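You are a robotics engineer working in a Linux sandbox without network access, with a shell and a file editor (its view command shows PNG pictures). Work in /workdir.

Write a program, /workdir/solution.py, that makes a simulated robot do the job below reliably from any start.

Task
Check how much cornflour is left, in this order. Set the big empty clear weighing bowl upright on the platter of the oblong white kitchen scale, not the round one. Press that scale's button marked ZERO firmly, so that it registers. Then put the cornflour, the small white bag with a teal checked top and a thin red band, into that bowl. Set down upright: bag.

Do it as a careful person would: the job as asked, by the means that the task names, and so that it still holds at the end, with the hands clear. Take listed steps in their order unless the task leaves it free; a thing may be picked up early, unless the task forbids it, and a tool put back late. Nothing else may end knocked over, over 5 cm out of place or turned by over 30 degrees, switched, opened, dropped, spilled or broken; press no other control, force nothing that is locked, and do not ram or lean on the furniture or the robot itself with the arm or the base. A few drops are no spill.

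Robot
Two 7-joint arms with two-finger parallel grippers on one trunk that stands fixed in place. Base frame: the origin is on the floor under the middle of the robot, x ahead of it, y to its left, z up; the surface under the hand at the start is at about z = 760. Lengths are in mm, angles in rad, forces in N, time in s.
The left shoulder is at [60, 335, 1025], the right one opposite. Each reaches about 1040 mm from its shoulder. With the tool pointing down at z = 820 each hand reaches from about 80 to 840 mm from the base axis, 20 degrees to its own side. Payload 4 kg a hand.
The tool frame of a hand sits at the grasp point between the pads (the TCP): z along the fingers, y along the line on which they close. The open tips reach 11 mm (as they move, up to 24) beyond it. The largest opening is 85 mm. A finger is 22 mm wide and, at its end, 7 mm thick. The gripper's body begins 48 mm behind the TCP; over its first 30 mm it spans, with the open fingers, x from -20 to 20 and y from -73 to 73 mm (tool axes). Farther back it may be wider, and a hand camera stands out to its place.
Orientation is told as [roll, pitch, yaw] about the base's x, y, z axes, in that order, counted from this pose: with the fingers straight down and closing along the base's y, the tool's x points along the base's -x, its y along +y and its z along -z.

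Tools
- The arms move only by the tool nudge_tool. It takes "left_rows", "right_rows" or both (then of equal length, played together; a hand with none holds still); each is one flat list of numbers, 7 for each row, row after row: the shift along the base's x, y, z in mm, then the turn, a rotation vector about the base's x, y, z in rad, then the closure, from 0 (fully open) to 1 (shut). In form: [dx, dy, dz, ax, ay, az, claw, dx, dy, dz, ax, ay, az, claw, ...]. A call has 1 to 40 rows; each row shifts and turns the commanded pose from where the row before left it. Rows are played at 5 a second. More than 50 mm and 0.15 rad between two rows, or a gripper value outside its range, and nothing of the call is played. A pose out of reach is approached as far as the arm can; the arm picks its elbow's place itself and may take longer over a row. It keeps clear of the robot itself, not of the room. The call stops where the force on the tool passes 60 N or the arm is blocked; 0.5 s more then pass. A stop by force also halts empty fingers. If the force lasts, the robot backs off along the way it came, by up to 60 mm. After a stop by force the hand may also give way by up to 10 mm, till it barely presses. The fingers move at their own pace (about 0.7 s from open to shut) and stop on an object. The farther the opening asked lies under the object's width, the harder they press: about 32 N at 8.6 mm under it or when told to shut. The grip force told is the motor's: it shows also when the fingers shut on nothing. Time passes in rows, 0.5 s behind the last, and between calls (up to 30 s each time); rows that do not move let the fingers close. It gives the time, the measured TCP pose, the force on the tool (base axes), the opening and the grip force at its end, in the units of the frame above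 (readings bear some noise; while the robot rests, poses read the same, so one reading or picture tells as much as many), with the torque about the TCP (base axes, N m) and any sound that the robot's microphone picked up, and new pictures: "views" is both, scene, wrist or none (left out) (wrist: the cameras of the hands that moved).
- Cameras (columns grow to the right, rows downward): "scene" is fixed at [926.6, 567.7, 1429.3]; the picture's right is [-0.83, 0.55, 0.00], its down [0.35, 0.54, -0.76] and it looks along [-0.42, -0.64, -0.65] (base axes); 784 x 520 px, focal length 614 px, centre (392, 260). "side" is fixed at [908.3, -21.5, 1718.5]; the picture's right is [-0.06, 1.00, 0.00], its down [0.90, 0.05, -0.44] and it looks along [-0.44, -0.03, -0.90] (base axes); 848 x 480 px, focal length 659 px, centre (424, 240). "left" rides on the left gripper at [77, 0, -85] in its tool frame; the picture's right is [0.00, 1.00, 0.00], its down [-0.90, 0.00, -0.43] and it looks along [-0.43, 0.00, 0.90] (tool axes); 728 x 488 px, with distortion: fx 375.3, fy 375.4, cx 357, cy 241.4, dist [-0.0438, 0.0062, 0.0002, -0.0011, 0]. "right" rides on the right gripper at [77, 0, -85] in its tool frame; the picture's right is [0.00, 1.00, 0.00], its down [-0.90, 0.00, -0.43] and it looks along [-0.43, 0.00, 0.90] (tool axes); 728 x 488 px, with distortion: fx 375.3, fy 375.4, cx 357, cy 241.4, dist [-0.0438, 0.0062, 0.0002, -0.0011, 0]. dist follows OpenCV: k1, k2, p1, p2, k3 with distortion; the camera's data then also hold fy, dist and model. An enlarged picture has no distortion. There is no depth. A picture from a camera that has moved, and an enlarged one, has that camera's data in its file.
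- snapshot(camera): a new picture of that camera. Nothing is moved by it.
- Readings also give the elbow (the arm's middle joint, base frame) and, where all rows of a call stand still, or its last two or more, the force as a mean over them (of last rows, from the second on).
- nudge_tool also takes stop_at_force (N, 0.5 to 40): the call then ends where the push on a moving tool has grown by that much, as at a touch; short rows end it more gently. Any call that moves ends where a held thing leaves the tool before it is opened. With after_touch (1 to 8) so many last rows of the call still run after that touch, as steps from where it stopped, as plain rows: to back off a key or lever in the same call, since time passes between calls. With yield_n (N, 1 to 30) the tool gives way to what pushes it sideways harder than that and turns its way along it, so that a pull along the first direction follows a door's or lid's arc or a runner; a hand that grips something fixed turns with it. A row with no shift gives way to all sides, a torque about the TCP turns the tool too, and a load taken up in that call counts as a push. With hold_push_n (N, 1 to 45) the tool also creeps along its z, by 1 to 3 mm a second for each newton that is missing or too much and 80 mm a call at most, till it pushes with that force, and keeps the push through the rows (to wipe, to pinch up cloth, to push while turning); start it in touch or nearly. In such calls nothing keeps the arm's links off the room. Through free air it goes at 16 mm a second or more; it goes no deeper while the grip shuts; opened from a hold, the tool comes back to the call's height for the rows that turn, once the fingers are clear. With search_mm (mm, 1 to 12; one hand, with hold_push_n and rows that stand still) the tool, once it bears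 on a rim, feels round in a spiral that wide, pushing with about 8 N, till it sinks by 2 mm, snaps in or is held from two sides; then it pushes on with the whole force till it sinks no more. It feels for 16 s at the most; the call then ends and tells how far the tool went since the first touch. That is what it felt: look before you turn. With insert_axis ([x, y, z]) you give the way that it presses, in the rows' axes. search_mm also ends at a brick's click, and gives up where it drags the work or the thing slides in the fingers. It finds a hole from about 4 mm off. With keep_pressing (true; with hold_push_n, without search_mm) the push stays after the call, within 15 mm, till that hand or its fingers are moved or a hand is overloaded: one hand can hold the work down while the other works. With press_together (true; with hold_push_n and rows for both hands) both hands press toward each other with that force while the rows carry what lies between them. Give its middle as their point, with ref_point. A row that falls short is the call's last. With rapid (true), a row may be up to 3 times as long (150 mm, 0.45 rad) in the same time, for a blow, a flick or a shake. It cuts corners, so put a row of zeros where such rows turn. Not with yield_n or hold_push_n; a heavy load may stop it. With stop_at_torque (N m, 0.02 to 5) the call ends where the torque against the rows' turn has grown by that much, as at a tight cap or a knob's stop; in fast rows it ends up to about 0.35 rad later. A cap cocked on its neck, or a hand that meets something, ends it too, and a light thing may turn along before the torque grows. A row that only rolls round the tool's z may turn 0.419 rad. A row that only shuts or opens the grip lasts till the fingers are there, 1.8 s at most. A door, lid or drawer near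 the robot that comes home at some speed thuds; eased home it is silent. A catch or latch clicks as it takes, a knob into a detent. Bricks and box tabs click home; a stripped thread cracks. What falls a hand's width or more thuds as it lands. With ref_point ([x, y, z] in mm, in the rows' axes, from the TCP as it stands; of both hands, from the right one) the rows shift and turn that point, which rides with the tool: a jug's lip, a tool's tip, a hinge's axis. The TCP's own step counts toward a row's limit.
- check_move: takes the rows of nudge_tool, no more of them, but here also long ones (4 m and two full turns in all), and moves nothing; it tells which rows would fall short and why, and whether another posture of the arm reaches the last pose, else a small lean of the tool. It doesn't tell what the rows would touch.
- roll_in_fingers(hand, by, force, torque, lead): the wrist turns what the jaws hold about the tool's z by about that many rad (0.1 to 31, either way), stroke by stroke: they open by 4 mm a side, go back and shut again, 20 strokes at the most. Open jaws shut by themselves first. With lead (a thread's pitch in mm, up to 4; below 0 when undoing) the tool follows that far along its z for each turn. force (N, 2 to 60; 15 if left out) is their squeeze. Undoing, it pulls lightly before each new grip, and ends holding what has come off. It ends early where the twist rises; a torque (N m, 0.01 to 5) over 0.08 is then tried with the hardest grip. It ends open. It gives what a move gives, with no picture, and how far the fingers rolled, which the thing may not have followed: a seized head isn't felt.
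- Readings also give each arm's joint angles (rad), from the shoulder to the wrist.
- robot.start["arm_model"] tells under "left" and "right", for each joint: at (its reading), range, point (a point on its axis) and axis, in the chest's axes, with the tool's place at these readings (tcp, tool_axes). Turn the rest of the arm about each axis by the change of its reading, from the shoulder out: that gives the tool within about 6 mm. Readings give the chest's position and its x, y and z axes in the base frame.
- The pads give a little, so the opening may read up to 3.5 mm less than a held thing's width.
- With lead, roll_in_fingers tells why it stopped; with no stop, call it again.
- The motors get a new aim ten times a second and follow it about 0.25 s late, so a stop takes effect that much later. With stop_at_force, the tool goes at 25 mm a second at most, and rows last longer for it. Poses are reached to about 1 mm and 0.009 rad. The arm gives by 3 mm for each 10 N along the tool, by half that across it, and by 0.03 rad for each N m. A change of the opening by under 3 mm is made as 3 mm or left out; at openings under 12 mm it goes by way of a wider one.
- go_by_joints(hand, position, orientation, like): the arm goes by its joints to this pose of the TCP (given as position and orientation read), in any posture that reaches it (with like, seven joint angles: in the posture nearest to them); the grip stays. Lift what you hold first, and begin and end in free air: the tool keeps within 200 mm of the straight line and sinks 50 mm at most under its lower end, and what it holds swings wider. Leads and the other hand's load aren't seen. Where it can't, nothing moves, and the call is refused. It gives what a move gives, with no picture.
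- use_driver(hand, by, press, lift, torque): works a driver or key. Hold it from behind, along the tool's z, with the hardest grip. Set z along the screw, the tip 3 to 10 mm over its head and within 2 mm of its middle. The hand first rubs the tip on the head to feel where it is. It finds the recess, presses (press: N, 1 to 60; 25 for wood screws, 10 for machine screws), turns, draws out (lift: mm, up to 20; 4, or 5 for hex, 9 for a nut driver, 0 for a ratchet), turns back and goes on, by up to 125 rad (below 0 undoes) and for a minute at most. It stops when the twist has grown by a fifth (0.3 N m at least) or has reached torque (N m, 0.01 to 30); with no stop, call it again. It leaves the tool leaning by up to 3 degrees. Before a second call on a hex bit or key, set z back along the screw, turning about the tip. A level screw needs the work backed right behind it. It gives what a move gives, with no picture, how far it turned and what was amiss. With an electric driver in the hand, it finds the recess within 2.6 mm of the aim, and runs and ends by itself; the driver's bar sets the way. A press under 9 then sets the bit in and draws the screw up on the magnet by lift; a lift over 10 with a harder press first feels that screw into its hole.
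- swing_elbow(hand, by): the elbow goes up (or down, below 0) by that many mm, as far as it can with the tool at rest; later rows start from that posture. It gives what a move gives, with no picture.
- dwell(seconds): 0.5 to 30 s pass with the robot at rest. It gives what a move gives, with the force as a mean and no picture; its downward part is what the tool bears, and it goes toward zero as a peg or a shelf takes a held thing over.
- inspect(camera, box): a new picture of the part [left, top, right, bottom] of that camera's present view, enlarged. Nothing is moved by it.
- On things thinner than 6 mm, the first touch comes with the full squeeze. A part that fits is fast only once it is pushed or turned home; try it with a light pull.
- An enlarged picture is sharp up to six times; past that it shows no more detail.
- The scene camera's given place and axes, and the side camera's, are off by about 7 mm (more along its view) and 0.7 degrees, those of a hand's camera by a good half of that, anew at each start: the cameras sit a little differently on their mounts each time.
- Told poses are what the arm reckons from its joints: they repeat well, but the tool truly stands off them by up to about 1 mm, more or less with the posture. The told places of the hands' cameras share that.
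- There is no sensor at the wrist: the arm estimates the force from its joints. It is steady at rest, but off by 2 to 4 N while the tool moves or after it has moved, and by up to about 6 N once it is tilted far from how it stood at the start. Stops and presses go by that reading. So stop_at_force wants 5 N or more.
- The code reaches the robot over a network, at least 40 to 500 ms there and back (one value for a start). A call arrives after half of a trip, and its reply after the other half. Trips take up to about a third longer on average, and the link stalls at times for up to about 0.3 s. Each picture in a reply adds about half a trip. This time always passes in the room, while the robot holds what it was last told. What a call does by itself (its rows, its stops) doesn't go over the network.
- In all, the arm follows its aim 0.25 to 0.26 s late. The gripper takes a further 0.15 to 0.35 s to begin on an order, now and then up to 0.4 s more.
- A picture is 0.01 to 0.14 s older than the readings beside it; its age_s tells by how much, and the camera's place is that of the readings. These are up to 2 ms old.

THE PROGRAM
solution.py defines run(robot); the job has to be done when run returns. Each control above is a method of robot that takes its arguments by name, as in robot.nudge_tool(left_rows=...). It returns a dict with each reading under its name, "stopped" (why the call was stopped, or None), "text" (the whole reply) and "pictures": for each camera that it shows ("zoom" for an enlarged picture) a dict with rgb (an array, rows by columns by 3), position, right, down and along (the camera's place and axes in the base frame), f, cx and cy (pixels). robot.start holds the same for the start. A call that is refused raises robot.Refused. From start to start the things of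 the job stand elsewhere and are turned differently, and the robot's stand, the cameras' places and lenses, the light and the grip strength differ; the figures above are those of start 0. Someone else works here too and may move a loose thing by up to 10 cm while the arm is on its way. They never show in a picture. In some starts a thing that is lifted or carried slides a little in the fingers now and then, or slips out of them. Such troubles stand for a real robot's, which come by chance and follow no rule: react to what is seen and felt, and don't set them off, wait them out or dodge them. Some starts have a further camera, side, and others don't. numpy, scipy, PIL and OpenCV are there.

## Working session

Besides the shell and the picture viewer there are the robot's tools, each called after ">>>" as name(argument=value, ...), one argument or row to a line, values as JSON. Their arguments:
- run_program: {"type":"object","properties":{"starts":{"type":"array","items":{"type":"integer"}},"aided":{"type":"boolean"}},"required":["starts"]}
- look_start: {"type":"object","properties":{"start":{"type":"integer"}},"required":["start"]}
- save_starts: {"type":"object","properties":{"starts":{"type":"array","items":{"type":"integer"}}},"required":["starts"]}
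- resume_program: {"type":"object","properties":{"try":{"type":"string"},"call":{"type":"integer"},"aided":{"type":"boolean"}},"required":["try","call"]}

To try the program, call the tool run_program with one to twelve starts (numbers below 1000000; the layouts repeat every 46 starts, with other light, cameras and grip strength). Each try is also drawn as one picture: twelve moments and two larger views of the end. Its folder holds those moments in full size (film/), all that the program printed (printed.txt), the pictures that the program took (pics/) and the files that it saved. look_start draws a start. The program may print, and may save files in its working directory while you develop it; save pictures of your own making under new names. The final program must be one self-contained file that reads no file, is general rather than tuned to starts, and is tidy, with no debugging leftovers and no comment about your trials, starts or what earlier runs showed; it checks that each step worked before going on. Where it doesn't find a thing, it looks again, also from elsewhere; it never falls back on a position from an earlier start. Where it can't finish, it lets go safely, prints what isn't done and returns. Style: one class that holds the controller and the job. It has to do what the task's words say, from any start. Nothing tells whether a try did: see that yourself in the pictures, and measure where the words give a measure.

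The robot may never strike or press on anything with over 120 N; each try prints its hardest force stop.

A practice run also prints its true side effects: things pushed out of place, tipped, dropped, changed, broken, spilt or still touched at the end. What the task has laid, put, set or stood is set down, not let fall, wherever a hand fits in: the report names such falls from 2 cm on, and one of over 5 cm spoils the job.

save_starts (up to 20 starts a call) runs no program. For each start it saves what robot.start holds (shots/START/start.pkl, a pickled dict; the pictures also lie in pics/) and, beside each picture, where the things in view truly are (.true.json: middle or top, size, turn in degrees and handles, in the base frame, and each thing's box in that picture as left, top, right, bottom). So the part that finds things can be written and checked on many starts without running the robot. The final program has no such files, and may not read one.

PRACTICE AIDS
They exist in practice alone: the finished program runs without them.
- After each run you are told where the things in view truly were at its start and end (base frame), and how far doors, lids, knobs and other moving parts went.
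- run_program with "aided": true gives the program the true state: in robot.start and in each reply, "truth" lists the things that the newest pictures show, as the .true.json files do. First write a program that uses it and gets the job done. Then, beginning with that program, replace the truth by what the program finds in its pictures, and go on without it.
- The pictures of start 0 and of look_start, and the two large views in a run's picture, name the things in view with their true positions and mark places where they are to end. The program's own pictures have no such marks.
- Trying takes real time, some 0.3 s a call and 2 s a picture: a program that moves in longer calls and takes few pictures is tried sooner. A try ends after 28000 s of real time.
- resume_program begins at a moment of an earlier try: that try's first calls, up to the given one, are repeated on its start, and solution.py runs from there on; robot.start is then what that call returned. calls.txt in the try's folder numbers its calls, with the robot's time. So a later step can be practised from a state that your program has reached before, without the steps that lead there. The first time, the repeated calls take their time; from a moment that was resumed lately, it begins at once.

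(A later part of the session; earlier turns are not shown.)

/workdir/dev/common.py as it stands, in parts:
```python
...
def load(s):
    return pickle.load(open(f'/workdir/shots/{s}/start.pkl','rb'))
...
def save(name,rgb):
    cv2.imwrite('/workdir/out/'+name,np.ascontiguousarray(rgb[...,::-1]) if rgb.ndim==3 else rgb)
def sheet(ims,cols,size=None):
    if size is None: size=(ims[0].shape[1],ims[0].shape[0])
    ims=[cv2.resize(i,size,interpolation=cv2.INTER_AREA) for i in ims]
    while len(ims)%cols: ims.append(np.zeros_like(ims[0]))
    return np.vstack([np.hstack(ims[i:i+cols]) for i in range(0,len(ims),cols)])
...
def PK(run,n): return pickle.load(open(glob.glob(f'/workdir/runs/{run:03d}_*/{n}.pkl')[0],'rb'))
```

View /workdir/out/a.png

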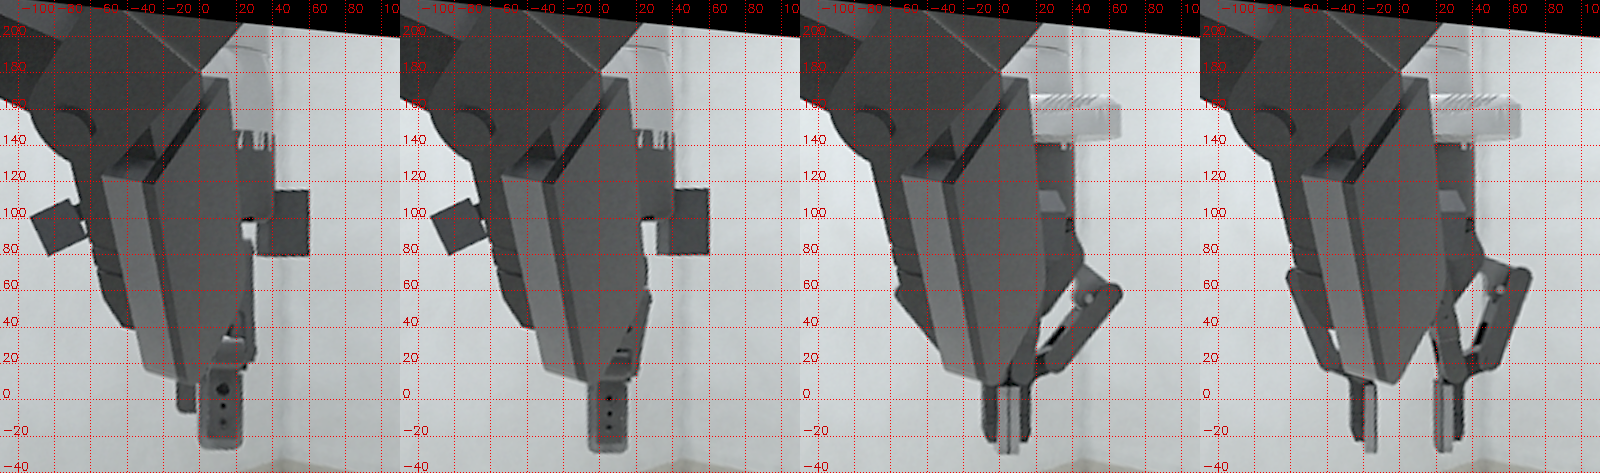

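View /workdir/out/b.png

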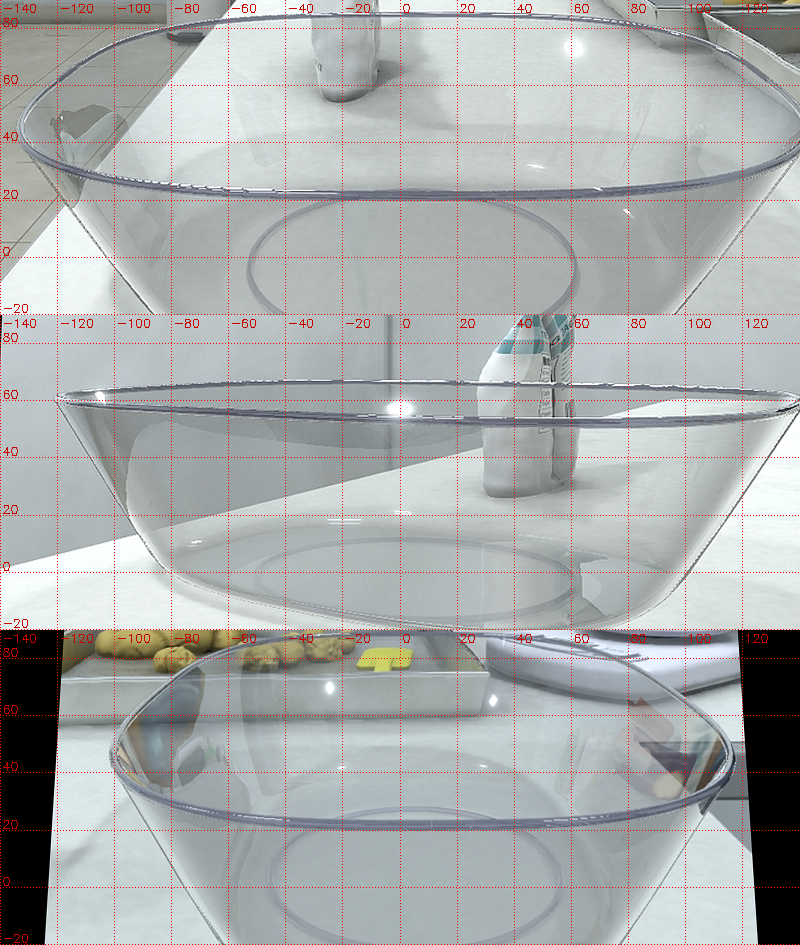

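```bash
cd /workdir/dev; python3 -c "
from common import *
for s in (7,8,12,16,21,24,40,53,54,5):
    d=load(s);print(s,d['left_position'],d['left_joint angles'],d['right_position'],d['right_joint angles'])
"
cat > base2.py <<'E'
import numpy as np, cv2, pickle, json
from scipy.spatial.transform import Rotation as Rot
rad=np.radians
SH={'left':np.array([60,335,1025.]),'right':np.array([60,-335,1025.])}
def frame(p): return Rot.from_euler('ZXY',[p[3],p[4],-p[5]]).as_matrix()@np.diag([1.,-1,-1])
def unit(a): return np.array([np.cos(a),np.sin(a),0.])
def wrap(a): return (a+np.pi)%(2*np.pi)-np.pi
def P(xyz,h,roll=0,pitch=0): return np.r_[xyz,h,roll,pitch].astype(float)
def back(p,d):
    q=p.copy();q[:3]-=d*frame(p)[:,2];return q
def up(p,d):
    q=p.copy();q[2]+=d;return q
class H:
    def __init__(s,robot):
        s.r=robot;s.last=robot.start;s.claw={'left':0,'right':0}
    def pose(s,h):
        p=np.array(s.last[h+'_position']);R=Rot.from_euler('xyz',s.last[h+'_orientation']).as_matrix()@np.diag([-1.,1,-1])
        a,r,t=Rot.from_matrix(R@np.diag([1.,-1,-1])).as_euler('ZXY')
        w=p-309.5*R[:,2]-SH[h];g=np.arctan2(w[1],w[0])+(-1 if h=='left' else 1)*s.last[h+'_joint angles'][6]
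        return np.r_[p,g+wrap(a-g),r,-t]
    def rows(s,h,ws,step,ast):
        a=s.pose(h);out=[]
        for b in ws:
            n=int(max(1,np.ceil(np.linalg.norm(b[:3]-a[:3])/step),np.ceil(np.abs(b[3:]-a[3:]).sum()/ast)))
            ps=np.linspace(a,b,n+1)
            for u,v in zip(ps,ps[1:]): out.append([*(v[:3]-u[:3]),*Rot.from_matrix(frame(v)@frame(u).T).as_rotvec(),s.claw[h]])
            a=b
        return np.array(out)
    def check(s,h,*ws):
        return s.r.check_move(**{h+'_rows':s.rows(h,ws,200,.6).ravel().tolist()})['text']
    def go(s,h,*ws,claw=None,step=40,ast=.14,**kw):
        if claw is not None:s.claw[h]=claw
        r=s.rows(h,ws,step,ast)
        for i in range(0,len(r),40):
            s.last=s.r.nudge_tool(**{h+'_rows':r[i:i+40].ravel().tolist()},**kw)
            if s.last['stopped']:print('STOP',s.last['stopped']);break
        s.tell(h,ws[-1])
    def tell(s,h,w):
        e=s.pose(h)-w;L=s.last
        print(h[0],np.round(w[:3]),'err',np.round(e[:3],1),np.round(np.degrees(e[3:]),1),'F',L[h+'_contact_force'],'T',L[h+'_torque'],'w',L[h+'_grip_width'],L[h+'_finger_force'],'q',np.round(L[h+'_joint angles'],1),'t',L['time'])
    def grip(s,h,c):
        s.claw[h]=c;s.last=s.r.nudge_tool(**{h+'_rows':[0,0,0,0,0,0,c]*2});s.tell(h,s.pose(h))
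    def snap(s,c,name=None,box=None):
        r=s.r.snapshot(camera=c) if box is None else s.r.inspect(camera=c,box=[int(b) for b in box])
        p=list(r['pictures'].values())[0];p['truth']=r.get('truth')
        if name:pickle.dump(p,open(name+'.pkl','wb'))
        return p
    def zoom(s,hand,name,c,r):
        p=s.snap(hand,name);u=proj(p,c)[0];k=r*p['f']/((c-p['position'])@p['along'])
        return s.snap(hand,name+'z',[max(0,u[0]-k),max(0,u[1]-k),min(p['rgb'].shape[1],u[0]+k),min(p['rgb'].shape[0],u[1]+k)])
    def true(s,n,cam='side'):
        t=[t for t in s.snap(cam)['truth'] if t['name']==n]
        t=t[0] if t else None
        print('TRUE',{k:v for k,v in t.items() if k not in('box','size')} if t else (n,None));return t
def thing(r,n):
    return [t for t in r['truth'] if t['name']==n][0]
def proj(p,X):
    d=np.atleast_2d(X)-p['position'];z=d@p['along'];x=d@p['right']/z;y=d@p['down']/z
    if p.get('dist') is not None:
        k1,k2,p1,p2,k3=p['dist'];r2=x*x+y*y;k=1+k1*r2+k2*r2*r2
        x,y=x*k+2*p1*x*y+p2*(r2+2*x*x),y*k+p1*(r2+2*y*y)+2*p2*x*y
    return np.stack([p['cx']+p['f']*x,p['cy']+p.get('fy',p['f'])*y],1)
E
cat > e4.py <<'E'
def run(robot):
    h=H(robot);S=robot.start
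    B=thing(S,'weighing bowl');bowl=np.array(B['centre']);plat=np.array(thing(S,'scale platter')['top'])
    zero=np.array(thing(S,'scale zero button')['handles'][0])
    print(h.pose('left'),h.pose('right'))
    h.go('left',P([350,450,1050],0))
    side=rad(B['yaw']+90);sl=rad(24.5)
    def wall(c,z,side):
        return P(np.r_[c[:2],z+55]+unit(side)*(90-10*np.tan(sl)),wrap(side-np.pi/2),-sl,0)
    g=wall(bowl,760,side);print(frame(g))
    za=np.arctan2(*(zero-plat)[1::-1]);pl=wall(plat,800,za)
    print(h.check('right',back(g,120),g,up(g,70),up(pl,30),pl))
    h.go('right',back(g,120),claw=.3);h.snap('right','b0')
    h.go('right',g,step=25);h.snap('right','b1');h.true('weighing bowl')
    h.grip('right',1);h.true('weighing bowl')
    h.go('right',up(g,70),step=20);h.true('weighing bowl');h.snap('right','b2')
    h.go('right',up(pl,30),step=25,ast=.1);h.true('weighing bowl');h.snap('right','b3')
    h.go('right',up(pl,-8),step=4,stop_at_force=6);h.true('weighing bowl')
    h.grip('right',.6);h.true('weighing bowl')
    h.go('right',back(h.pose('right'),100),step=25);h.true('weighing bowl')
    t=rad(32);ph=za-np.pi
    k=P(zero,ph,0,t);R=frame(k);k[:3]-=R@np.array([-9,0,24.])
    h.go('right',up(back(k,130),20),claw=0);h.zoom('right','k0',zero,70)
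    h.go('right',back(up(k,12),60),claw=1)
    h.go('right',up(k,12),step=20);h.snap('right','k1')
    h.go('right',up(k,-12),step=2,stop_at_force=8);h.true('scale zero button')
    h.go('right',up(h.pose('right'),-2));h.true('scale zero button')
    h.go('right',up(h.pose('right'),-2));h.true('scale zero button');h.snap('right','k2')
    h.go('right',up(k,12),up(back(k,130),20));h.grip('right',0);h.zoom('right','k3',zero,70)
    h.true('kitchen scale');h.true('weighing bowl')
    # bag
    G=thing(S,'cornflour bag');bag=np.array(G['centre'])
    g=P(np.r_[bag[:2],832],rad(G['yaw']+180),0,0)
    h.go('right',P([620,-280,1030],rad(90),0,rad(75)))
    h.go('left',up(g,130));h.snap('left','g0')
    h.go('left',g,step=10,stop_at_force=8);h.true('cornflour bag');h.snap('left','g1')
    h.grip('left',1);h.true('cornflour bag')
    h.go('left',up(g,100),step=20);h.true('cornflour bag');h.snap('left','g2')
    for i in range(8):
        w=P([620,40,1060],rad(G['yaw']+180)+rad(-153+45*(3-i)+90),0,0)
        h.go('left',w);h.zoom('right','t%d'%i,w[:3]-[0,0,10],80)
        print([t for t in h.snap('right')['truth'] if t['name']=='cornflour bag'])
E
cat base2.py e4.py > ../solution.py
```

```text
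7 [387.3, 493.3, 1111.2] [-0.01, 0.124, 0.531, 1.531, -0.063, 1.504, -2.599] [374.4, 42.3, 1095.7] [0.915, 0.422, 0.082, 1.159, -0.033, 1.562, 2.3]
8 [414.7, 572.9, 1021.8] [-0.286, 0.323, 0.438, 1.573, -0.141, 1.278, -2.396] [372.1, 51.2, 1011.6] [0.908, 0.464, 0.042, 1.363, -0.021, 1.314, 2.278]
12 [444.5, 521.3, 1058.4] [0.143, 0.358, 0.874, 1.494, -0.276, 1.419, -2.4] [371.5, 63.8, 1009.4] [0.908, 0.487, 0.016, 1.333, -0.009, 1.319, 2.25]
16 [538.1, 74.3, 1016.8] [0.218, 0.642, -0.541, 1.131, 0.316, 1.445, 2.433] [505.2, -371.6, 1038.7] [0.515, 0.433, 0.932, 1.487, -0.349, 1.395, -2.71]
21 [451.5, 601.9, 1036.4] [-0.3, 0.429, 0.487, 1.377, -0.201, 1.382, -2.356] [374.2, 34.6, 1063.1] [0.873, 0.414, 0.024, 1.276, -0.01, 1.452, 2.295]
24 [514.3, 531.7, 1020.7] [-0.009, 0.52, 0.695, 1.342, -0.33, 1.393, -2.445] [376.0, 11.5, 1092.5] [0.834, 0.368, 0.021, 1.253, -0.007, 1.522, 2.327]
40 [375.9, 2.9, 1020.1] [0.518, 0.407, -0.419, 1.47, 0.168, 1.302, 2.19] [435.3, -324.2, 1066.1] [-0.922, 0.585, -1.553, 1.587, 0.581, 1.548, 2.501]
53 [327.1, 486.2, 1087.6] [-0.449, -0.003, 0.086, 1.73, 0.0, 1.417, -2.609] [369.5, 70.5, 981.5] [0.923, 0.517, 0.021, 1.377, -0.01, 1.248, 2.239]
54 [427.4, 585.4, 1096.0] [-0.223, 0.344, 0.581, 1.321, -0.187, 1.529, -2.358] [376.7, 3.5, 1001.7] [0.799, 0.396, -0.016, 1.504, 0.007, 1.241, 2.327]
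5 [507.9, 313.6, 1010.4] [-0.567, 0.536, -0.972, 1.503, 0.449, 1.339, 2.697] [439.4, -135.7, 1110.9] [0.047, 0.328, -0.621, 1.318, 0.188, 1.553, 2.496]
```

>>> run_program(
  starts=[0],
  aided=true,
)

```text
start 0: the program ran to its end; ended at 77 s after 83 calls; force stops 0; side effects: cornflour is still touched; picture: runs/007_start0/film.png
truly, at the start (base frame, mm): weighing bowl middle [590.0, 69.0, 793.0], turned 134.0 degrees; scale platter top [700.0, -321.0, 800.0], turned -135.0 degrees; scale zero button middle [675.0, -220.0, 787.0], slid to -0.0 (shut 0.0, open 2.0); cornflour bag middle [712.0, 244.0, 822.0], turned -117.0 degrees; scale bowl top [590.0, 69.0, 764.0], turned 134.0 degrees; kitchen scale middle [707.0, -288.0, 780.0], turned 171.0 degrees; scale power button middle [761.0, -233.0, 787.0], slid to -0.0 (shut 0.0, open 2.0); round scale tare button middle [756.0, -410.0, 782.0], slid to -0.0 (shut 0.0, open 2.0); spatula middle [821.0, -146.0, 766.0], turned -48.0 degrees; round scale power button middle [782.0, -410.0, 782.0], slid to -0.0 (shut 0.0, open 2.0)
truly, at the end (base frame, mm): weighing bowl middle [700.0, -324.0, 833.0], turned 15.0 degrees; scale platter top [700.0, -321.0, 800.0], turned -135.0 degrees; scale zero button middle [675.0, -220.0, 787.0], slid to -0.0 (shut 0.0, open 2.0); cornflour bag middle [616.0, 43.0, 1048.0]; scale bowl top [700.0, -324.0, 804.0], turned 15.0 degrees; kitchen scale middle [707.0, -288.0, 780.0], turned 171.0 degrees; scale power button middle [761.0, -233.0, 787.0], slid to -0.0 (shut 0.0, open 2.0); round scale tare button middle [756.0, -410.0, 782.0], slid to -0.0 (shut 0.0, open 2.0); round scale power button middle [782.0, -410.0, 782.0], slid to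 -0.0 (shut 0.0, open 2.0); flour bowl middle [770.0, -498.0, 816.0], turned -130.0 degrees; round scale middle [770.0, -476.0, 774.0], turned -179.0 degrees; spatula middle [821.0, -146.0, 766.0], turned -48.0 degrees; dough piece middle [892.0, -150.0, 771.0]; dough piece middle [907.0, -188.0, 770.0]; dough piece middle [898.0, -115.0, 773.0]; bottle cap middle [921.0, -499.0, 838.0], turned -25.0 degrees
truly, parts that move: scale zero button slides from 0 (shut) to 2 (open) mm: -0 at the start, -0 to 1.5 on the way, -0 at the end; scale power button slides from 0 (shut) to 2 (open) mm: -0 at the start, -0 to -0 on the way, -0 at the end; round scale tare button slides from 0 (shut) to 2 (open) mm: -0 at the start, -0 to -0 on the way, -0 at the end; round scale power button slides from 0 (shut) to 2 (open) mm: -0 at the start, -0 to -0 on the way, -0 at the end
s': [[649.0, 0.0, 986.0], [660.0, 14.0, 987.0], [584.0, 88.0, 1108.0], [581.0, 85.0, 1108.0]], 'top_z': 1108.0}]
l [ 620.   40. 1060.] err [ 0.4 -0.2  0.8] [-0.1 -0.3 -0.3] F [-2.2, -1.6, -2.4] T [0.19, -0.38, 0.02] w 8.0 27.1 q [ 0.5  0.9  0.2  0.4 -0.2  1.8 -2. ] t 64.6
[{'name': 'cornflour bag', 'centre': [622.0, 44.0, 1048.0], 'corners': [[628.0, -6.0, 986.0], [628.0, 99.0, 1108.0], [624.0, 98.0, 1108.0], [610.0, -8.0, 986.0]], 'top_z': 1109.0}]
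l [ 620.   40. 1060.] err [-0.2 -0.1 -1. ] [-0.1  0.3 -0.2] F [-1.0, -1.2, -4.7] T [0.03, -0.18, 0.02] w 8.0 27.9 q [ 0.5  0.9  0.1  0.4 -0.1  1.8 -1.2] t 66.8
[{'name': 'cornflour bag', 'centre': [623.0, 41.0, 1047.0], 'corners': [[667.0, 74.0, 1108.0], [664.0, 77.0, 1108.0], [578.0, 14.0, 985.0], [597.0, 2.0, 1053.0]], 'top_z': 1108.0}]
l [ 620.   40. 1060.] err [-0.4 -0.1  1.4] [ 0.2  0.  -0. ] F [0.1, -2.0, -3.6] T [0.15, -0.03, -0.04] w 8.4 27.8 q [ 0.5  0.9  0.   0.4 -0.   1.8 -0.5] t 68.8
[{'name': 'cornflour bag', 'centre': [624.0, 39.0, 1049.0], 'corners': [[677.0, 32.0, 1110.0], [660.0, 52.0, 1084.0], [573.0, 51.0, 986.0], [577.0, 30.0, 1054.0]], 'top_z': 1111.0}]
l [ 620.   40. 1060.] err [ 0.1 -0.8 -0.7] [-0.  -0.3  0. ] F [-1.8, -1.5, -3.9] T [0.22, -0.39, 0.02] w 8.4 27.9 q [ 0.5  0.9 -0.1  0.4  0.1  1.8  0.3] t 70.8
[{'name': 'cornflour bag', 'centre': [622.0, 36.0, 1047.0], 'corners': [[655.0, -5.0, 1110.0], [658.0, -2.0, 1110.0], [595.0, 80.0, 984.0], [583.0, 62.0, 1052.0]], 'top_z': 1110.0}]
l [ 620.   40. 1060.] err [0.4 0.6 0.9] [0.2 0.  0.2] F [-1.5, -0.2, -1.9] T [-0.01, -0.34, -0.04] w 8.4 28.3 q [ 0.4  0.9 -0.2  0.4  0.1  1.8  1.1] t 72.8
[{'name': 'cornflour bag', 'centre': [619.0, 37.0, 1048.0], 'corners': [[633.0, 2.0, 1085.0], [631.0, 85.0, 1037.0], [611.0, 84.0, 1079.0], [613.0, -15.0, 1111.0]], 'top_z': 1112.0}]
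l [ 620.   40. 1060.] err [-0.6 -0.6 -1.1] [-0.1  0.1  0.1] F [-2.5, -2.8, -2.7] T [0.39, -0.43, 0.04] w 8.4 28.6 q [ 0.4  0.9 -0.3  0.4  0.2  1.8  1.8] t 74.9
[{'name': 'cornflour bag', 'centre': [616.0, 38.0, 1047.0], 'corners': [[658.0, 63.0, 1035.0], [645.0, 78.0, 1077.0], [576.0, 29.0, 1021.0], [579.0, 4.0, 1111.0]], 'top_z': 1111.0}]
l [ 620.   40. 1060.] err [0.7 0.5 0.5] [ 0.   0.  -0.2] F [-2.9, -2.3, -2.2] T [0.28, -0.48, -0.03] w 8.0 27.1 q [ 0.4  0.9 -0.4  0.4  0.3  1.8  2.6] t 76.9
[{'name': 'cornflour bag', 'centre': [616.0, 43.0, 1048.0], 'corners': [[663.0, 28.0, 1036.0], [665.0, 48.0, 1078.0], [585.0, 69.0, 995.0], [567.0, 44.0, 1113.0]], 'top_z': 1113.0}]
```

```bash
cd /workdir; head -46 runs/007_start0/printed.txt | cut -c1-230; cd dev; python3 -c "
from common import *
save('a.png',sheet([PK(7,n)['rgb'] for n in ('b0','b1','b3','k0z','k2','k3z','g0','g1','g2')],3,(620,416)))
save('b.png',sheet([PK(7,'t%dz'%i)['rgb'][:,130:600] for i in range(8)],4,(400,415)))
"
```

```text
[ 523.9         144.         1012.           -3.14159265    0.
   -0.        ] [ 505.1        -200.2        1031.4           3.14159265    0.
   -0.        ]
l [ 350.  450. 1050.] err [-1.4 -0.1  1.1] [ 0.3 -0.2 -0. ] F [-1.3, -3.3, -0.3] T [0.48, -0.37, 0.01] w 85.2 0.1 q [-0.4  0.  -0.   1.8 -0.   1.3  0.4] t 5.2
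[[-0.69465837  0.65457136  0.29830535]
 [ 0.7193398   0.63211221  0.28807013]
 [ 0.          0.41469324 -0.90996127]]
every row is in reach
r [493. -25. 924.] err [-0.  -0.6 -0.1] [-0.1  0.3 -0. ] F [0.0, -1.4, -3.0] T [0.15, -0.29, 0.09] w 59.2 0.0 q [ 0.1  0.5 -0.6  1.9  0.4  0.5  1.4] t 7.6
r [529.  10. 815.] err [0.1 0.5 0.6] [ 0.2 -0.4 -0.1] F [1.0, -1.6, 0.7] T [0.13, 0.04, -0.03] w 59.2 0.1 q [ 0.4  0.7 -0.3  1.8  0.6  0.2  1.2] t 9.2
TRUE {'name': 'weighing bowl', 'centre': [590.0, 69.0, 793.0], 'yaw': 134.0, 'tilt': 0, 'foot_top_z': [760.0, 825.0]}
r [528.  10. 815.] err [0. 0. 0.] [0. 0. 0.] F [0.4, -0.9, 1.0] T [0.04, 0.05, -0.01] w 3.6 28.0 q [ 0.4  0.7 -0.3  1.8  0.6  0.2  1.2] t 11.2
TRUE {'name': 'weighing bowl', 'centre': [590.0, 69.0, 793.0], 'yaw': 135.0, 'tilt': 0, 'foot_top_z': [760.0, 826.0]}
r [529.  10. 885.] err [-0.3 -0.3  1.1] [ 0.  -0.   0.2] F [0.6, -1.0, -1.0] T [0.18, 0.07, -0.04] w 3.6 28.1 q [ 0.2  0.6 -0.5  1.8  0.5  0.4  1.3] t 12.6
TRUE {'name': 'weighing bowl', 'centre': [590.0, 68.0, 864.0], 'yaw': 134.0, 'tilt': 0, 'foot_top_z': [830.0, 897.0]}
r [ 679. -238.  885.] err [ 0.6  0.6 -1.9] [-0.1  0.3  0.3] F [-3.6, 1.4, -1.9] T [-0.08, -0.52, 0.34] w 3.6 27.7 q [ 0.5  0.9  0.3  1.   0.2  1.2 -0.1] t 17.6
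TRUE {'name': 'weighing bowl', 'centre': [701.0, -323.0, 856.0], 'yaw': 15.0, 'tilt': 1, 'foot_top_z': [822.0, 890.0]}
STOP stopped in row 9 (right hand): the force on the tool changed by as much as was asked; the commanded pose now lies on the row's line, as far along as the tool got
r [ 679. -238.  847.] err [ 0.2 -0.8 12.1] [-0.1 -0.1 -0.2] F [-3.2, 1.8, -2.0] T [-0.03, -0.5, 0.4] w 3.6 27.9 q [ 0.5  1.   0.3  1.1  0.2  1.2 -0.1] t 20.2
TRUE {'name': 'weighing bowl', 'centre': [700.0, -324.0, 833.0], 'yaw': 15.0, 'tilt': 0, 'foot_top_z': [800.0, 866.0]}
r [ 679. -238.  859.] err [0. 0. 0.] [0. 0. 0.] F [-2.9, 1.8, -1.1] T [-0.18, -0.49, 0.37] w 34.0 0.1 q [ 0.5  1.   0.3  1.1  0.2  1.2 -0.1] t 21.9
TRUE {'name': 'weighing bowl', 'centre': [700.0, -324.0, 833.0], 'yaw': 15.0, 'tilt': 0, 'foot_top_z': [800.0, 865.0]}
r [ 669. -198.  950.] err [-0.7 -0.2 -0.8] [0. 0. 0.] F [-4.0, 2.7, -0.7] T [-0.28, -0.53, 0.38] w 34.0 0.0 q [ 0.6  0.9  0.3  0.9  0.2  1.4 -0.1] t 23.3
TRUE {'name': 'weighing bowl', 'centre': [700.0, -324.0, 833.0], 'yaw': 15.0, 'tilt': 0, 'foot_top_z': [800.0, 865.0]}
r [ 656. -148.  944.] err [ 0.  -0.9 -0.6] [0.  0.1 0. ] F [-2.0, -0.4, -1.4] T [0.15, -0.36, 0.19] w 85.2 0.0 q [ 0.8  1.   0.7  0.8 -0.   1.5 -1.6] t 27.7
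r [ 665. -184.  877.] err [0.3 0.2 0.1] [ 0.1 -0.1  0. ] F [-2.6, 1.8, -0.5] T [-0.17, -0.46, 0.39] w 0.0 18.8 q [ 0.8  1.   0.7  1.  -0.   1.3 -1.6] t 29.4
r [ 673. -215.  826.] err [-0.3  0.5 -0.5] [ 0.1 -0.2  0. ] F [-3.4, -0.4, 1.2] T [0.27, -0.28, 0.46] w 0.0 19.1 q [ 0.7  1.1  0.7  1.1 -0.1  1.2 -1.6] t 30.7
STOP stopped in row 10 (right hand): the force on the tool changed by as much as was asked; the commanded pose now lies on the row's line, as far along as the tool got
r [ 673. -215.  802.] err [ 0.5  0.8 11.7] [-0.3  0.1 -0.2] F [-3.6, 0.4, 2.3] T [0.08, -0.51, 0.48] w 0.0 22.0 q [ 0.7  1.1  0.7  1.1 -0.1  1.1 -1.7] t 33.4
TRUE {'name': 'scale zero button', 'centre': [675.0, -220.0, 786.0], 'handles': [[674.0, -220.0, 788.0]], 'moves': 'slides', 'axis': [0.0, 0.0, -1.0], 'now': 1.2, 'shut_open': [0.0, 2.0]}
r [ 673. -214.  812.] err [-0.1  0.   1.6] [0.1 0.1 0. ] F [-3.0, 1.0, 4.4] T [0.14, -0.47, 0.48] w 0.0 21.7 q [ 0.7  1.1  0.7  1.1 -0.1  1.1 -1.7] t 34.3
TRUE {'name': 'scale zero button', 'centre': [675.0, -220.0, 786.0], 'handles': [[674.0, -220.0, 788.0]], 'moves': 'slides', 'axis': [0.0, 0.0, -1.0], 'now': 1.5, 'shut_open': [0.0, 2.0]}
r [ 673. -214.  811.] err [-0.1 -0.2  1.9] [-0.  -0.   0.1] F [-5.3, -0.1, 7.7] T [0.12, -0.43, 0.49] w 0.0 22.6 q [ 0.7  1.1  0.7  1.1 -0.1  1.1 -1.7] t 35.1
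TRUE {'name': 'scale zero button', 'centre': [675.0, -220.0, 786.0], 'handles': [[674.0, -220.0, 788.0]], 'moves': 'slides', 'axis': [0.0, 0.0, -1.0], 'now': 1.5, 'shut_open': [0.0, 2.0]}
r [ 656. -148.  944.] err [-0.5 -0.  -3.5] [-0.  0. -0.] F [-1.6, 1.7, 1.2] T [0.0, -0.14, 0.11] w 0.0 19.2 q [ 0.8  1.   0.7  0.8 -0.   1.5 -1.7] t 37.0
r [ 655. -148.  940.] err [0. 0. 0.] [0. 0. 0.] F [-1.4, 1.5, 1.4] T [0.02, -0.09, 0.08] w 85.2 0.1 q [ 0.8  1.   0.7  0.8 -0.   1.5 -1.7] t 38.9
TRUE {'name': 'kitchen scale', 'centre': [707.0, -288.0, 780.0], 'yaw': 171.0, 'tilt': 0, 'foot_top_z': [760.0, 800.0]}
TRUE {'name': 'weighing bowl', 'centre': [700.0, -324.0, 833.0], 'yaw': 15.0, 'tilt': 0, 'foot_top_z': [800.0, 865.0]}
r [ 620. -280. 1030.] err [-0.7 -0.8 -0.4] [ 0.1 -0.2 -0.3] F [1.2, -0.3, -4.2] T [0.91, -0.48, 0.39] w 85.2 0.0 q [-0.3  1.   0.3  1.2  1.8 -1.9 -0.9] t 45.2
l [712. 244. 962.] err [-0.3  0.   0.6] [-0.1  0.  -0.2] F [-2.0, -0.8, -0.7] T [0.03, -0.32, -0.03] w 85.2 0.0 q [ 0.2  1.   0.1  0.6 -0.1  1.6 -1.2] t 48.4
l [712. 244. 832.] err [-0.1  0.3 -0.8] [-0.2  0.   0.3] F [-3.0, -2.6, -2.2] T [0.23, -0.49, -0.04] w 85.2 0.1 q [ 0.2  1.   0.1  0.9 -0.1  1.2 -1.2] t 54.2
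TRUE {'name': 'cornflour bag', 'centre': [712.0, 244.0, 822.0], 'yaw': -117.0, 'tilt': 0, 'foot_top_z': [760.0, 884.0]}
l [712. 244. 832.] err [0. 0. 0.] [0. 0. 0.] F [-1.1, -0.6, -2.1] T [-0.01, -0.18, -0.04] w 9.2 30.7 q [ 0.2  1.   0.1  0.9 -0.1  1.2 -1.2] t 57.8
TRUE {'name': 'cornflour bag', 'centre': [713.0, 247.0, 821.0], 'corners': [[699.0, 202.0, 828.0], [746.0, 293.0, 880.0], [743.0, 295.0, 879.0], [673.0, 208.0, 762.0]], 'top_z': 881.0}
l [712. 244. 932.] err [-0.6  0.1 -0.5] [ 0.  -0.1  0.2] F [-1.7, -1.4, -4.3] T [0.19, -0.2, -0.05] w 8.4 28.1 q [ 0.2  1.   0.1  0.7 -0.1  1.5 -1.2] t 59.6
TRUE {'name': 'cornflour bag', 'centre': [715.0, 247.0, 919.0], 'corners': [[698.0, 200.0, 857.0], [745.0, 295.0, 978.0], [741.0, 296.0, 978.0], [682.0, 206.0, 856.0]], 'top_z': 979.0}
```

View /workdir/out/a.png

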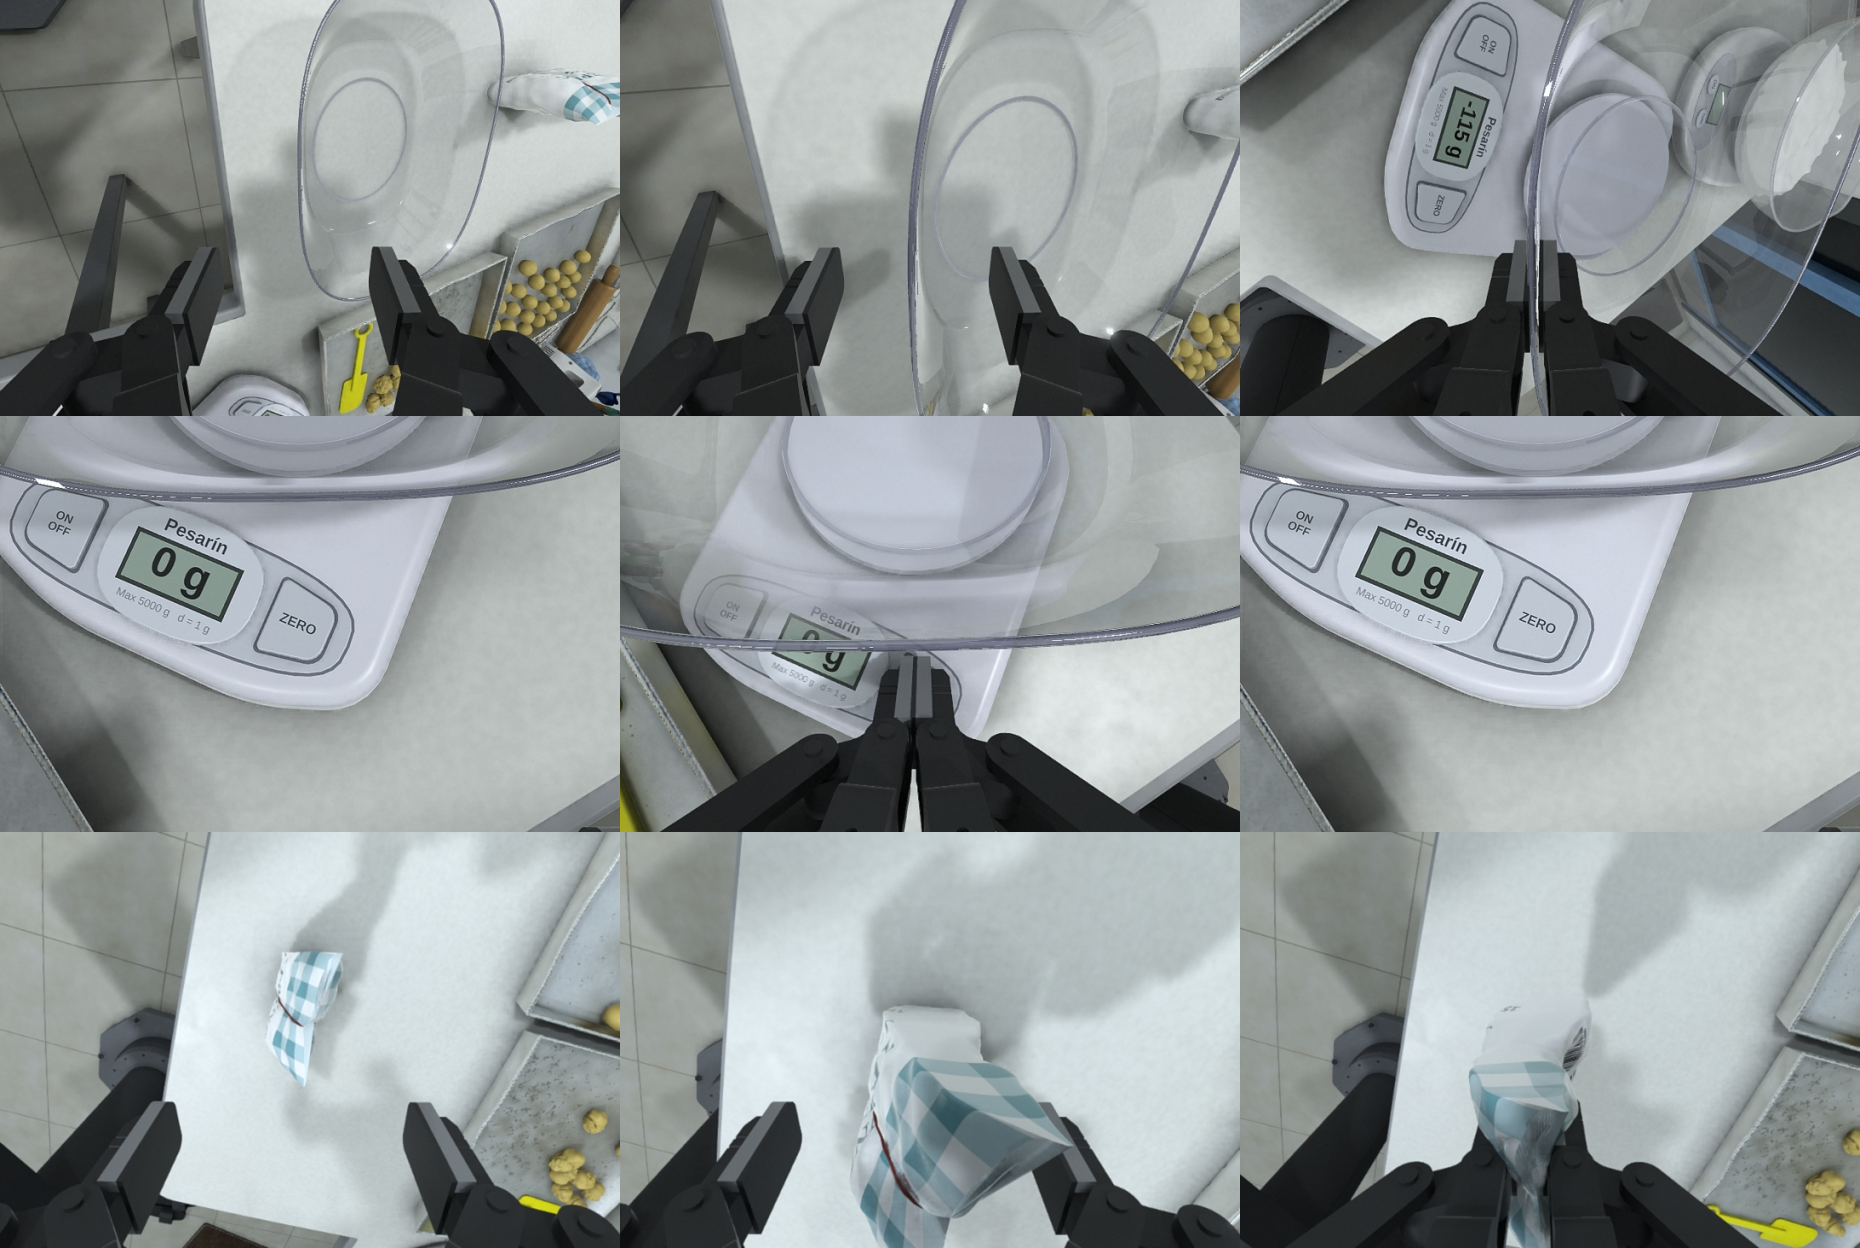

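View /workdir/out/b.png

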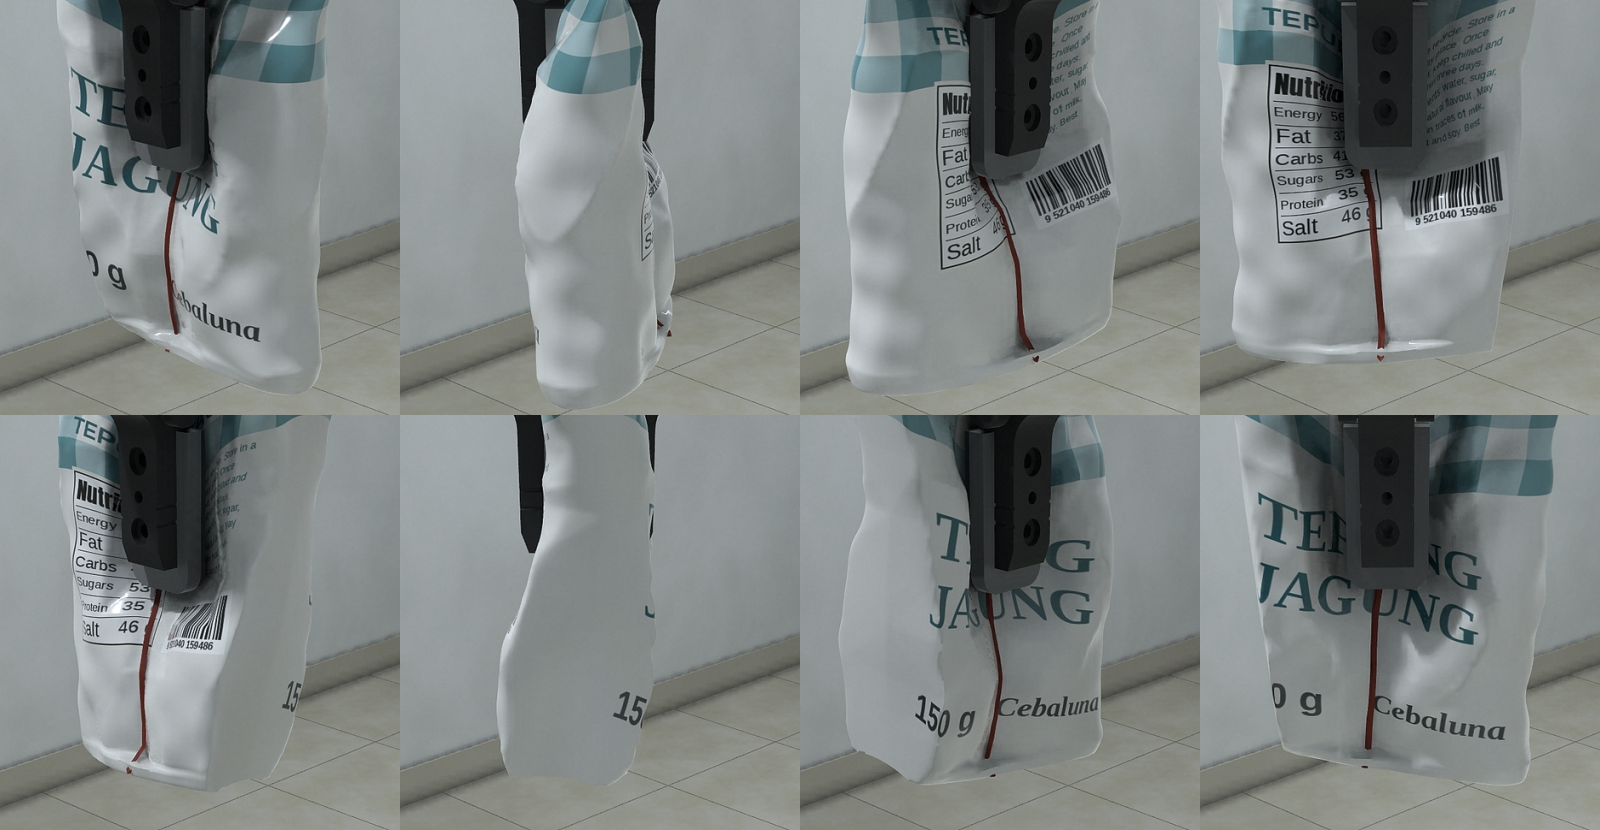

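```bash
cd /workdir/dev; cat > e5.py <<'E'
def run(robot):
    h=H(robot);S=robot.start
    plat=np.array(thing(S,'scale platter')['top'])
    zero=np.array(thing(S,'scale zero button')['handles'][0]);za=np.arctan2(*(zero-plat)[1::-1])
    t=rad(32);ph=za-np.pi
    k=P(zero,ph,0,t);R=frame(k);k[:3]-=R@np.array([-9,0,24.])
    h.go('right',up(back(k,130),20),claw=1)
    h.go('right',up(k,8),step=20)
    for i in range(9):
        q=up(k,2-1.5*i)
        h.go('right',q);print([l for l in h.last['text'].split('\n') if not l.startswith(('left','right','chest','time'))]);h.true('scale zero button')
    h.go('right',up(k,12),up(back(k,130),20));print([l for l in h.last['text'].split('\n') if not l.startswith(('left','right','chest','time'))]);h.grip('right',0);h.zoom('right','k3',zero,70)
    h.true('kitchen scale')
    G=thing(S,'cornflour bag');bag=np.array(G['centre'])
    h.go('right',P([500,-150,1000],rad(60),0,rad(40)))
    g=P(np.r_[bag[:2],832],rad(G['yaw']),0,0)
    h.go('left',up(g,130),g)
    h.zoom('scene','s0',bag,90)
    for c in(.55,.6,.65,.7,.75,.8):
        h.grip('left',c)
    h.true('cornflour bag');h.zoom('scene','s1',bag,90)
    h.go('left',up(g,60),step=20);h.true('cornflour bag');h.zoom('scene','s2',bag+[0,0,60],90)
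    h.go('left',up(g,-20),step=4,stop_at_force=5);h.true('cornflour bag');h.zoom('scene','s3',bag,90)
    h.grip('left',0);h.true('cornflour bag');h.zoom('scene','s4',bag,90)
    h.go('left',g);h.grip('left',1);h.go('left',up(g,60),step=20);robot.dwell(seconds=10);h.true('cornflour bag');h.zoom('scene','s5',bag+[0,0,60],90)
    h.go('left',up(g,0),step=10);h.true('cornflour bag');h.zoom('scene','s6',bag,90)
    h.grip('left',0);h.true('cornflour bag');h.go('left',up(g,130));h.zoom('scene','s7',bag,90);h.true('cornflour bag')
E
cat base2.py e5.py > ../solution.py
```

```text
(no output)
```

>>> run_program(
  starts=[0],
  aided=true,
)

```text
start 0: the program ran to its end; ended at 66 s after 67 calls; force stops 0; side effects: none; picture: runs/008_start0/film.png
truly, at the start (base frame, mm): weighing bowl middle [590.0, 69.0, 793.0], turned 134.0 degrees; scale platter top [700.0, -321.0, 800.0], turned -135.0 degrees; scale zero button middle [675.0, -220.0, 787.0], slid to -0.0 (shut 0.0, open 2.0); cornflour bag middle [712.0, 244.0, 822.0], turned -117.0 degrees; scale bowl top [590.0, 69.0, 764.0], turned 134.0 degrees; kitchen scale middle [707.0, -288.0, 780.0], turned 171.0 degrees; scale power button middle [761.0, -233.0, 787.0], slid to -0.0 (shut 0.0, open 2.0); round scale tare button middle [756.0, -410.0, 782.0], slid to -0.0 (shut 0.0, open 2.0); spatula middle [821.0, -146.0, 766.0], turned -48.0 degrees; round scale power button middle [782.0, -410.0, 782.0], slid to -0.0 (shut 0.0, open 2.0)
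truly, at the end (base frame, mm): weighing bowl middle [590.0, 69.0, 793.0], turned 134.0 degrees; scale platter top [700.0, -321.0, 800.0], turned -135.0 degrees; scale zero button middle [675.0, -220.0, 787.0], slid to -0.0 (shut 0.0, open 2.0); cornflour bag middle [722.0, 248.0, 822.0]; scale bowl top [590.0, 69.0, 764.0], turned 134.0 degrees; kitchen scale middle [708.0, -288.0, 780.0], turned 171.0 degrees; scale power button middle [762.0, -233.0, 787.0], slid to -0.0 (shut 0.0, open 2.0); dough ball middle [998.0, 130.0, 773.0]; dough ball middle [973.0, 80.0, 773.0]; dough ball middle [1005.0, 52.0, 774.0]; dough ball middle [1030.0, 94.0, 774.0]; spatula middle [821.0, -146.0, 766.0], turned -48.0 degrees; dough piece middle [940.0, -51.0, 770.0]; round scale tare button middle [756.0, -410.0, 782.0], slid to -0.0 (shut 0.0, open 2.0); dough piece middle [902.0, -95.0, 772.0]; dough ball middle [1062.0, 66.0, 772.0]
truly, parts that move: scale zero button slides from 0 (shut) to 2 (open) mm: -0 at the start, -0 to 1.6 on the way, -0 at the end; scale power button slides from 0 (shut) to 2 (open) mm: -0 at the start, -0 to -0 on the way, -0 at the end; round scale tare button slides from 0 (shut) to 2 (open) mm: -0 at the start, -0 to -0 on the way, -0 at the end; round scale power button slides from 0 (shut) to 2 (open) mm: -0 at the start, -0 to -0 on the way, -0 at the end
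op_z': 942.0}
STOP stopped in row 17 (left hand): the force on the tool changed by as much as was asked; the commanded pose now lies on the row's line, as far along as the tool got
l [712. 244. 812.] err [ 1.6 -0.2 22.1] [0.2 0.1 0.1] F [-1.7, -0.9, -0.4] T [0.04, -0.19, -0.05] w 19.2 9.9 q [ 0.   1.1 -0.3  0.9  0.3  1.3  1.8] t 43.4
TRUE {'name': 'cornflour bag', 'centre': [716.0, 247.0, 822.0], 'corners': [[699.0, 201.0, 842.0], [750.0, 292.0, 884.0], [746.0, 293.0, 884.0], [676.0, 209.0, 761.0]], 'top_z': 885.0}
l [712. 243. 833.] err [0. 0. 0.] [0. 0. 0.] F [-2.4, -1.5, -1.8] T [0.19, -0.4, 0.04] w 84.8 0.0 q [ 0.   1.1 -0.3  0.9  0.3  1.3  1.8] t 45.2
TRUE {'name': 'cornflour bag', 'centre': [719.0, 247.0, 822.0], 'corners': [[701.0, 202.0, 844.0], [761.0, 291.0, 882.0], [728.0, 287.0, 843.0], [676.0, 209.0, 761.0]], 'top_z': 884.0}
l [712. 244. 832.] err [ 0.5 -0.1 -0.2] [ 0.2 -0.1 -0.3] F [-1.7, -0.2, -2.1] T [-0.07, -0.3, 0.09] w 84.8 0.1 q [ 0.   1.1 -0.3  0.9  0.3  1.3  1.8] t 46.2
l [712. 244. 831.] err [0. 0. 0.] [0. 0. 0.] F [-2.1, 0.1, -2.2] T [-0.08, -0.29, 0.11] w 9.2 31.6 q [ 0.   1.1 -0.3  0.9  0.3  1.3  1.8] t 48.0
l [712. 244. 892.] err [ 0.1  0.2 -0.1] [-0.2  0.   0.1] F [-1.7, -1.1, -3.7] T [0.13, -0.28, 0.08] w 8.0 32.0 q [ 0.   1.  -0.3  0.8  0.3  1.4  1.8] t 49.3
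TRUE {'name': 'cornflour bag', 'centre': [717.0, 248.0, 881.0], 'corners': [[694.0, 202.0, 821.0], [749.0, 292.0, 944.0], [745.0, 294.0, 943.0], [679.0, 210.0, 820.0]], 'top_z': 944.0}
l [712. 244. 832.] err [0.1 0.1 1.4] [0.3 0.  0.1] F [-2.1, -0.4, -0.7] T [-0.05, -0.41, 0.09] w 5.2 30.7 q [ 0.   1.1 -0.3  0.9  0.3  1.3  1.8] t 62.1
TRUE {'name': 'cornflour bag', 'centre': [717.0, 248.0, 821.0], 'corners': [[695.0, 201.0, 761.0], [748.0, 293.0, 883.0], [745.0, 295.0, 882.0], [679.0, 208.0, 761.0]], 'top_z': 883.0}
l [712. 244. 833.] err [0. 0. 0.] [0. 0. 0.] F [-1.1, -1.0, -0.5] T [0.12, -0.27, 0.04] w 85.2 0.0 q [ 0.   1.1 -0.3  0.9  0.3  1.3  1.8] t 64.1
TRUE {'name': 'cornflour bag', 'centre': [722.0, 248.0, 822.0], 'corners': [[709.0, 201.0, 844.0], [762.0, 294.0, 882.0], [728.0, 289.0, 843.0], [681.0, 206.0, 762.0]], 'top_z': 884.0}
l [712. 244. 962.] err [-0.4  0.3  0.2] [0.3 0.1 0.1] F [-2.1, -2.0, -1.3] T [0.18, -0.28, 0.17] w 85.2 0.1 q [ 0.   1.  -0.3  0.6  0.3  1.6  1.8] t 65.7
TRUE {'name': 'cornflour bag', 'centre': [722.0, 248.0, 822.0], 'corners': [[709.0, 201.0, 844.0], [762.0, 294.0, 882.0], [728.0, 289.0, 843.0], [681.0, 206.0, 762.0]], 'top_z': 884.0}
```

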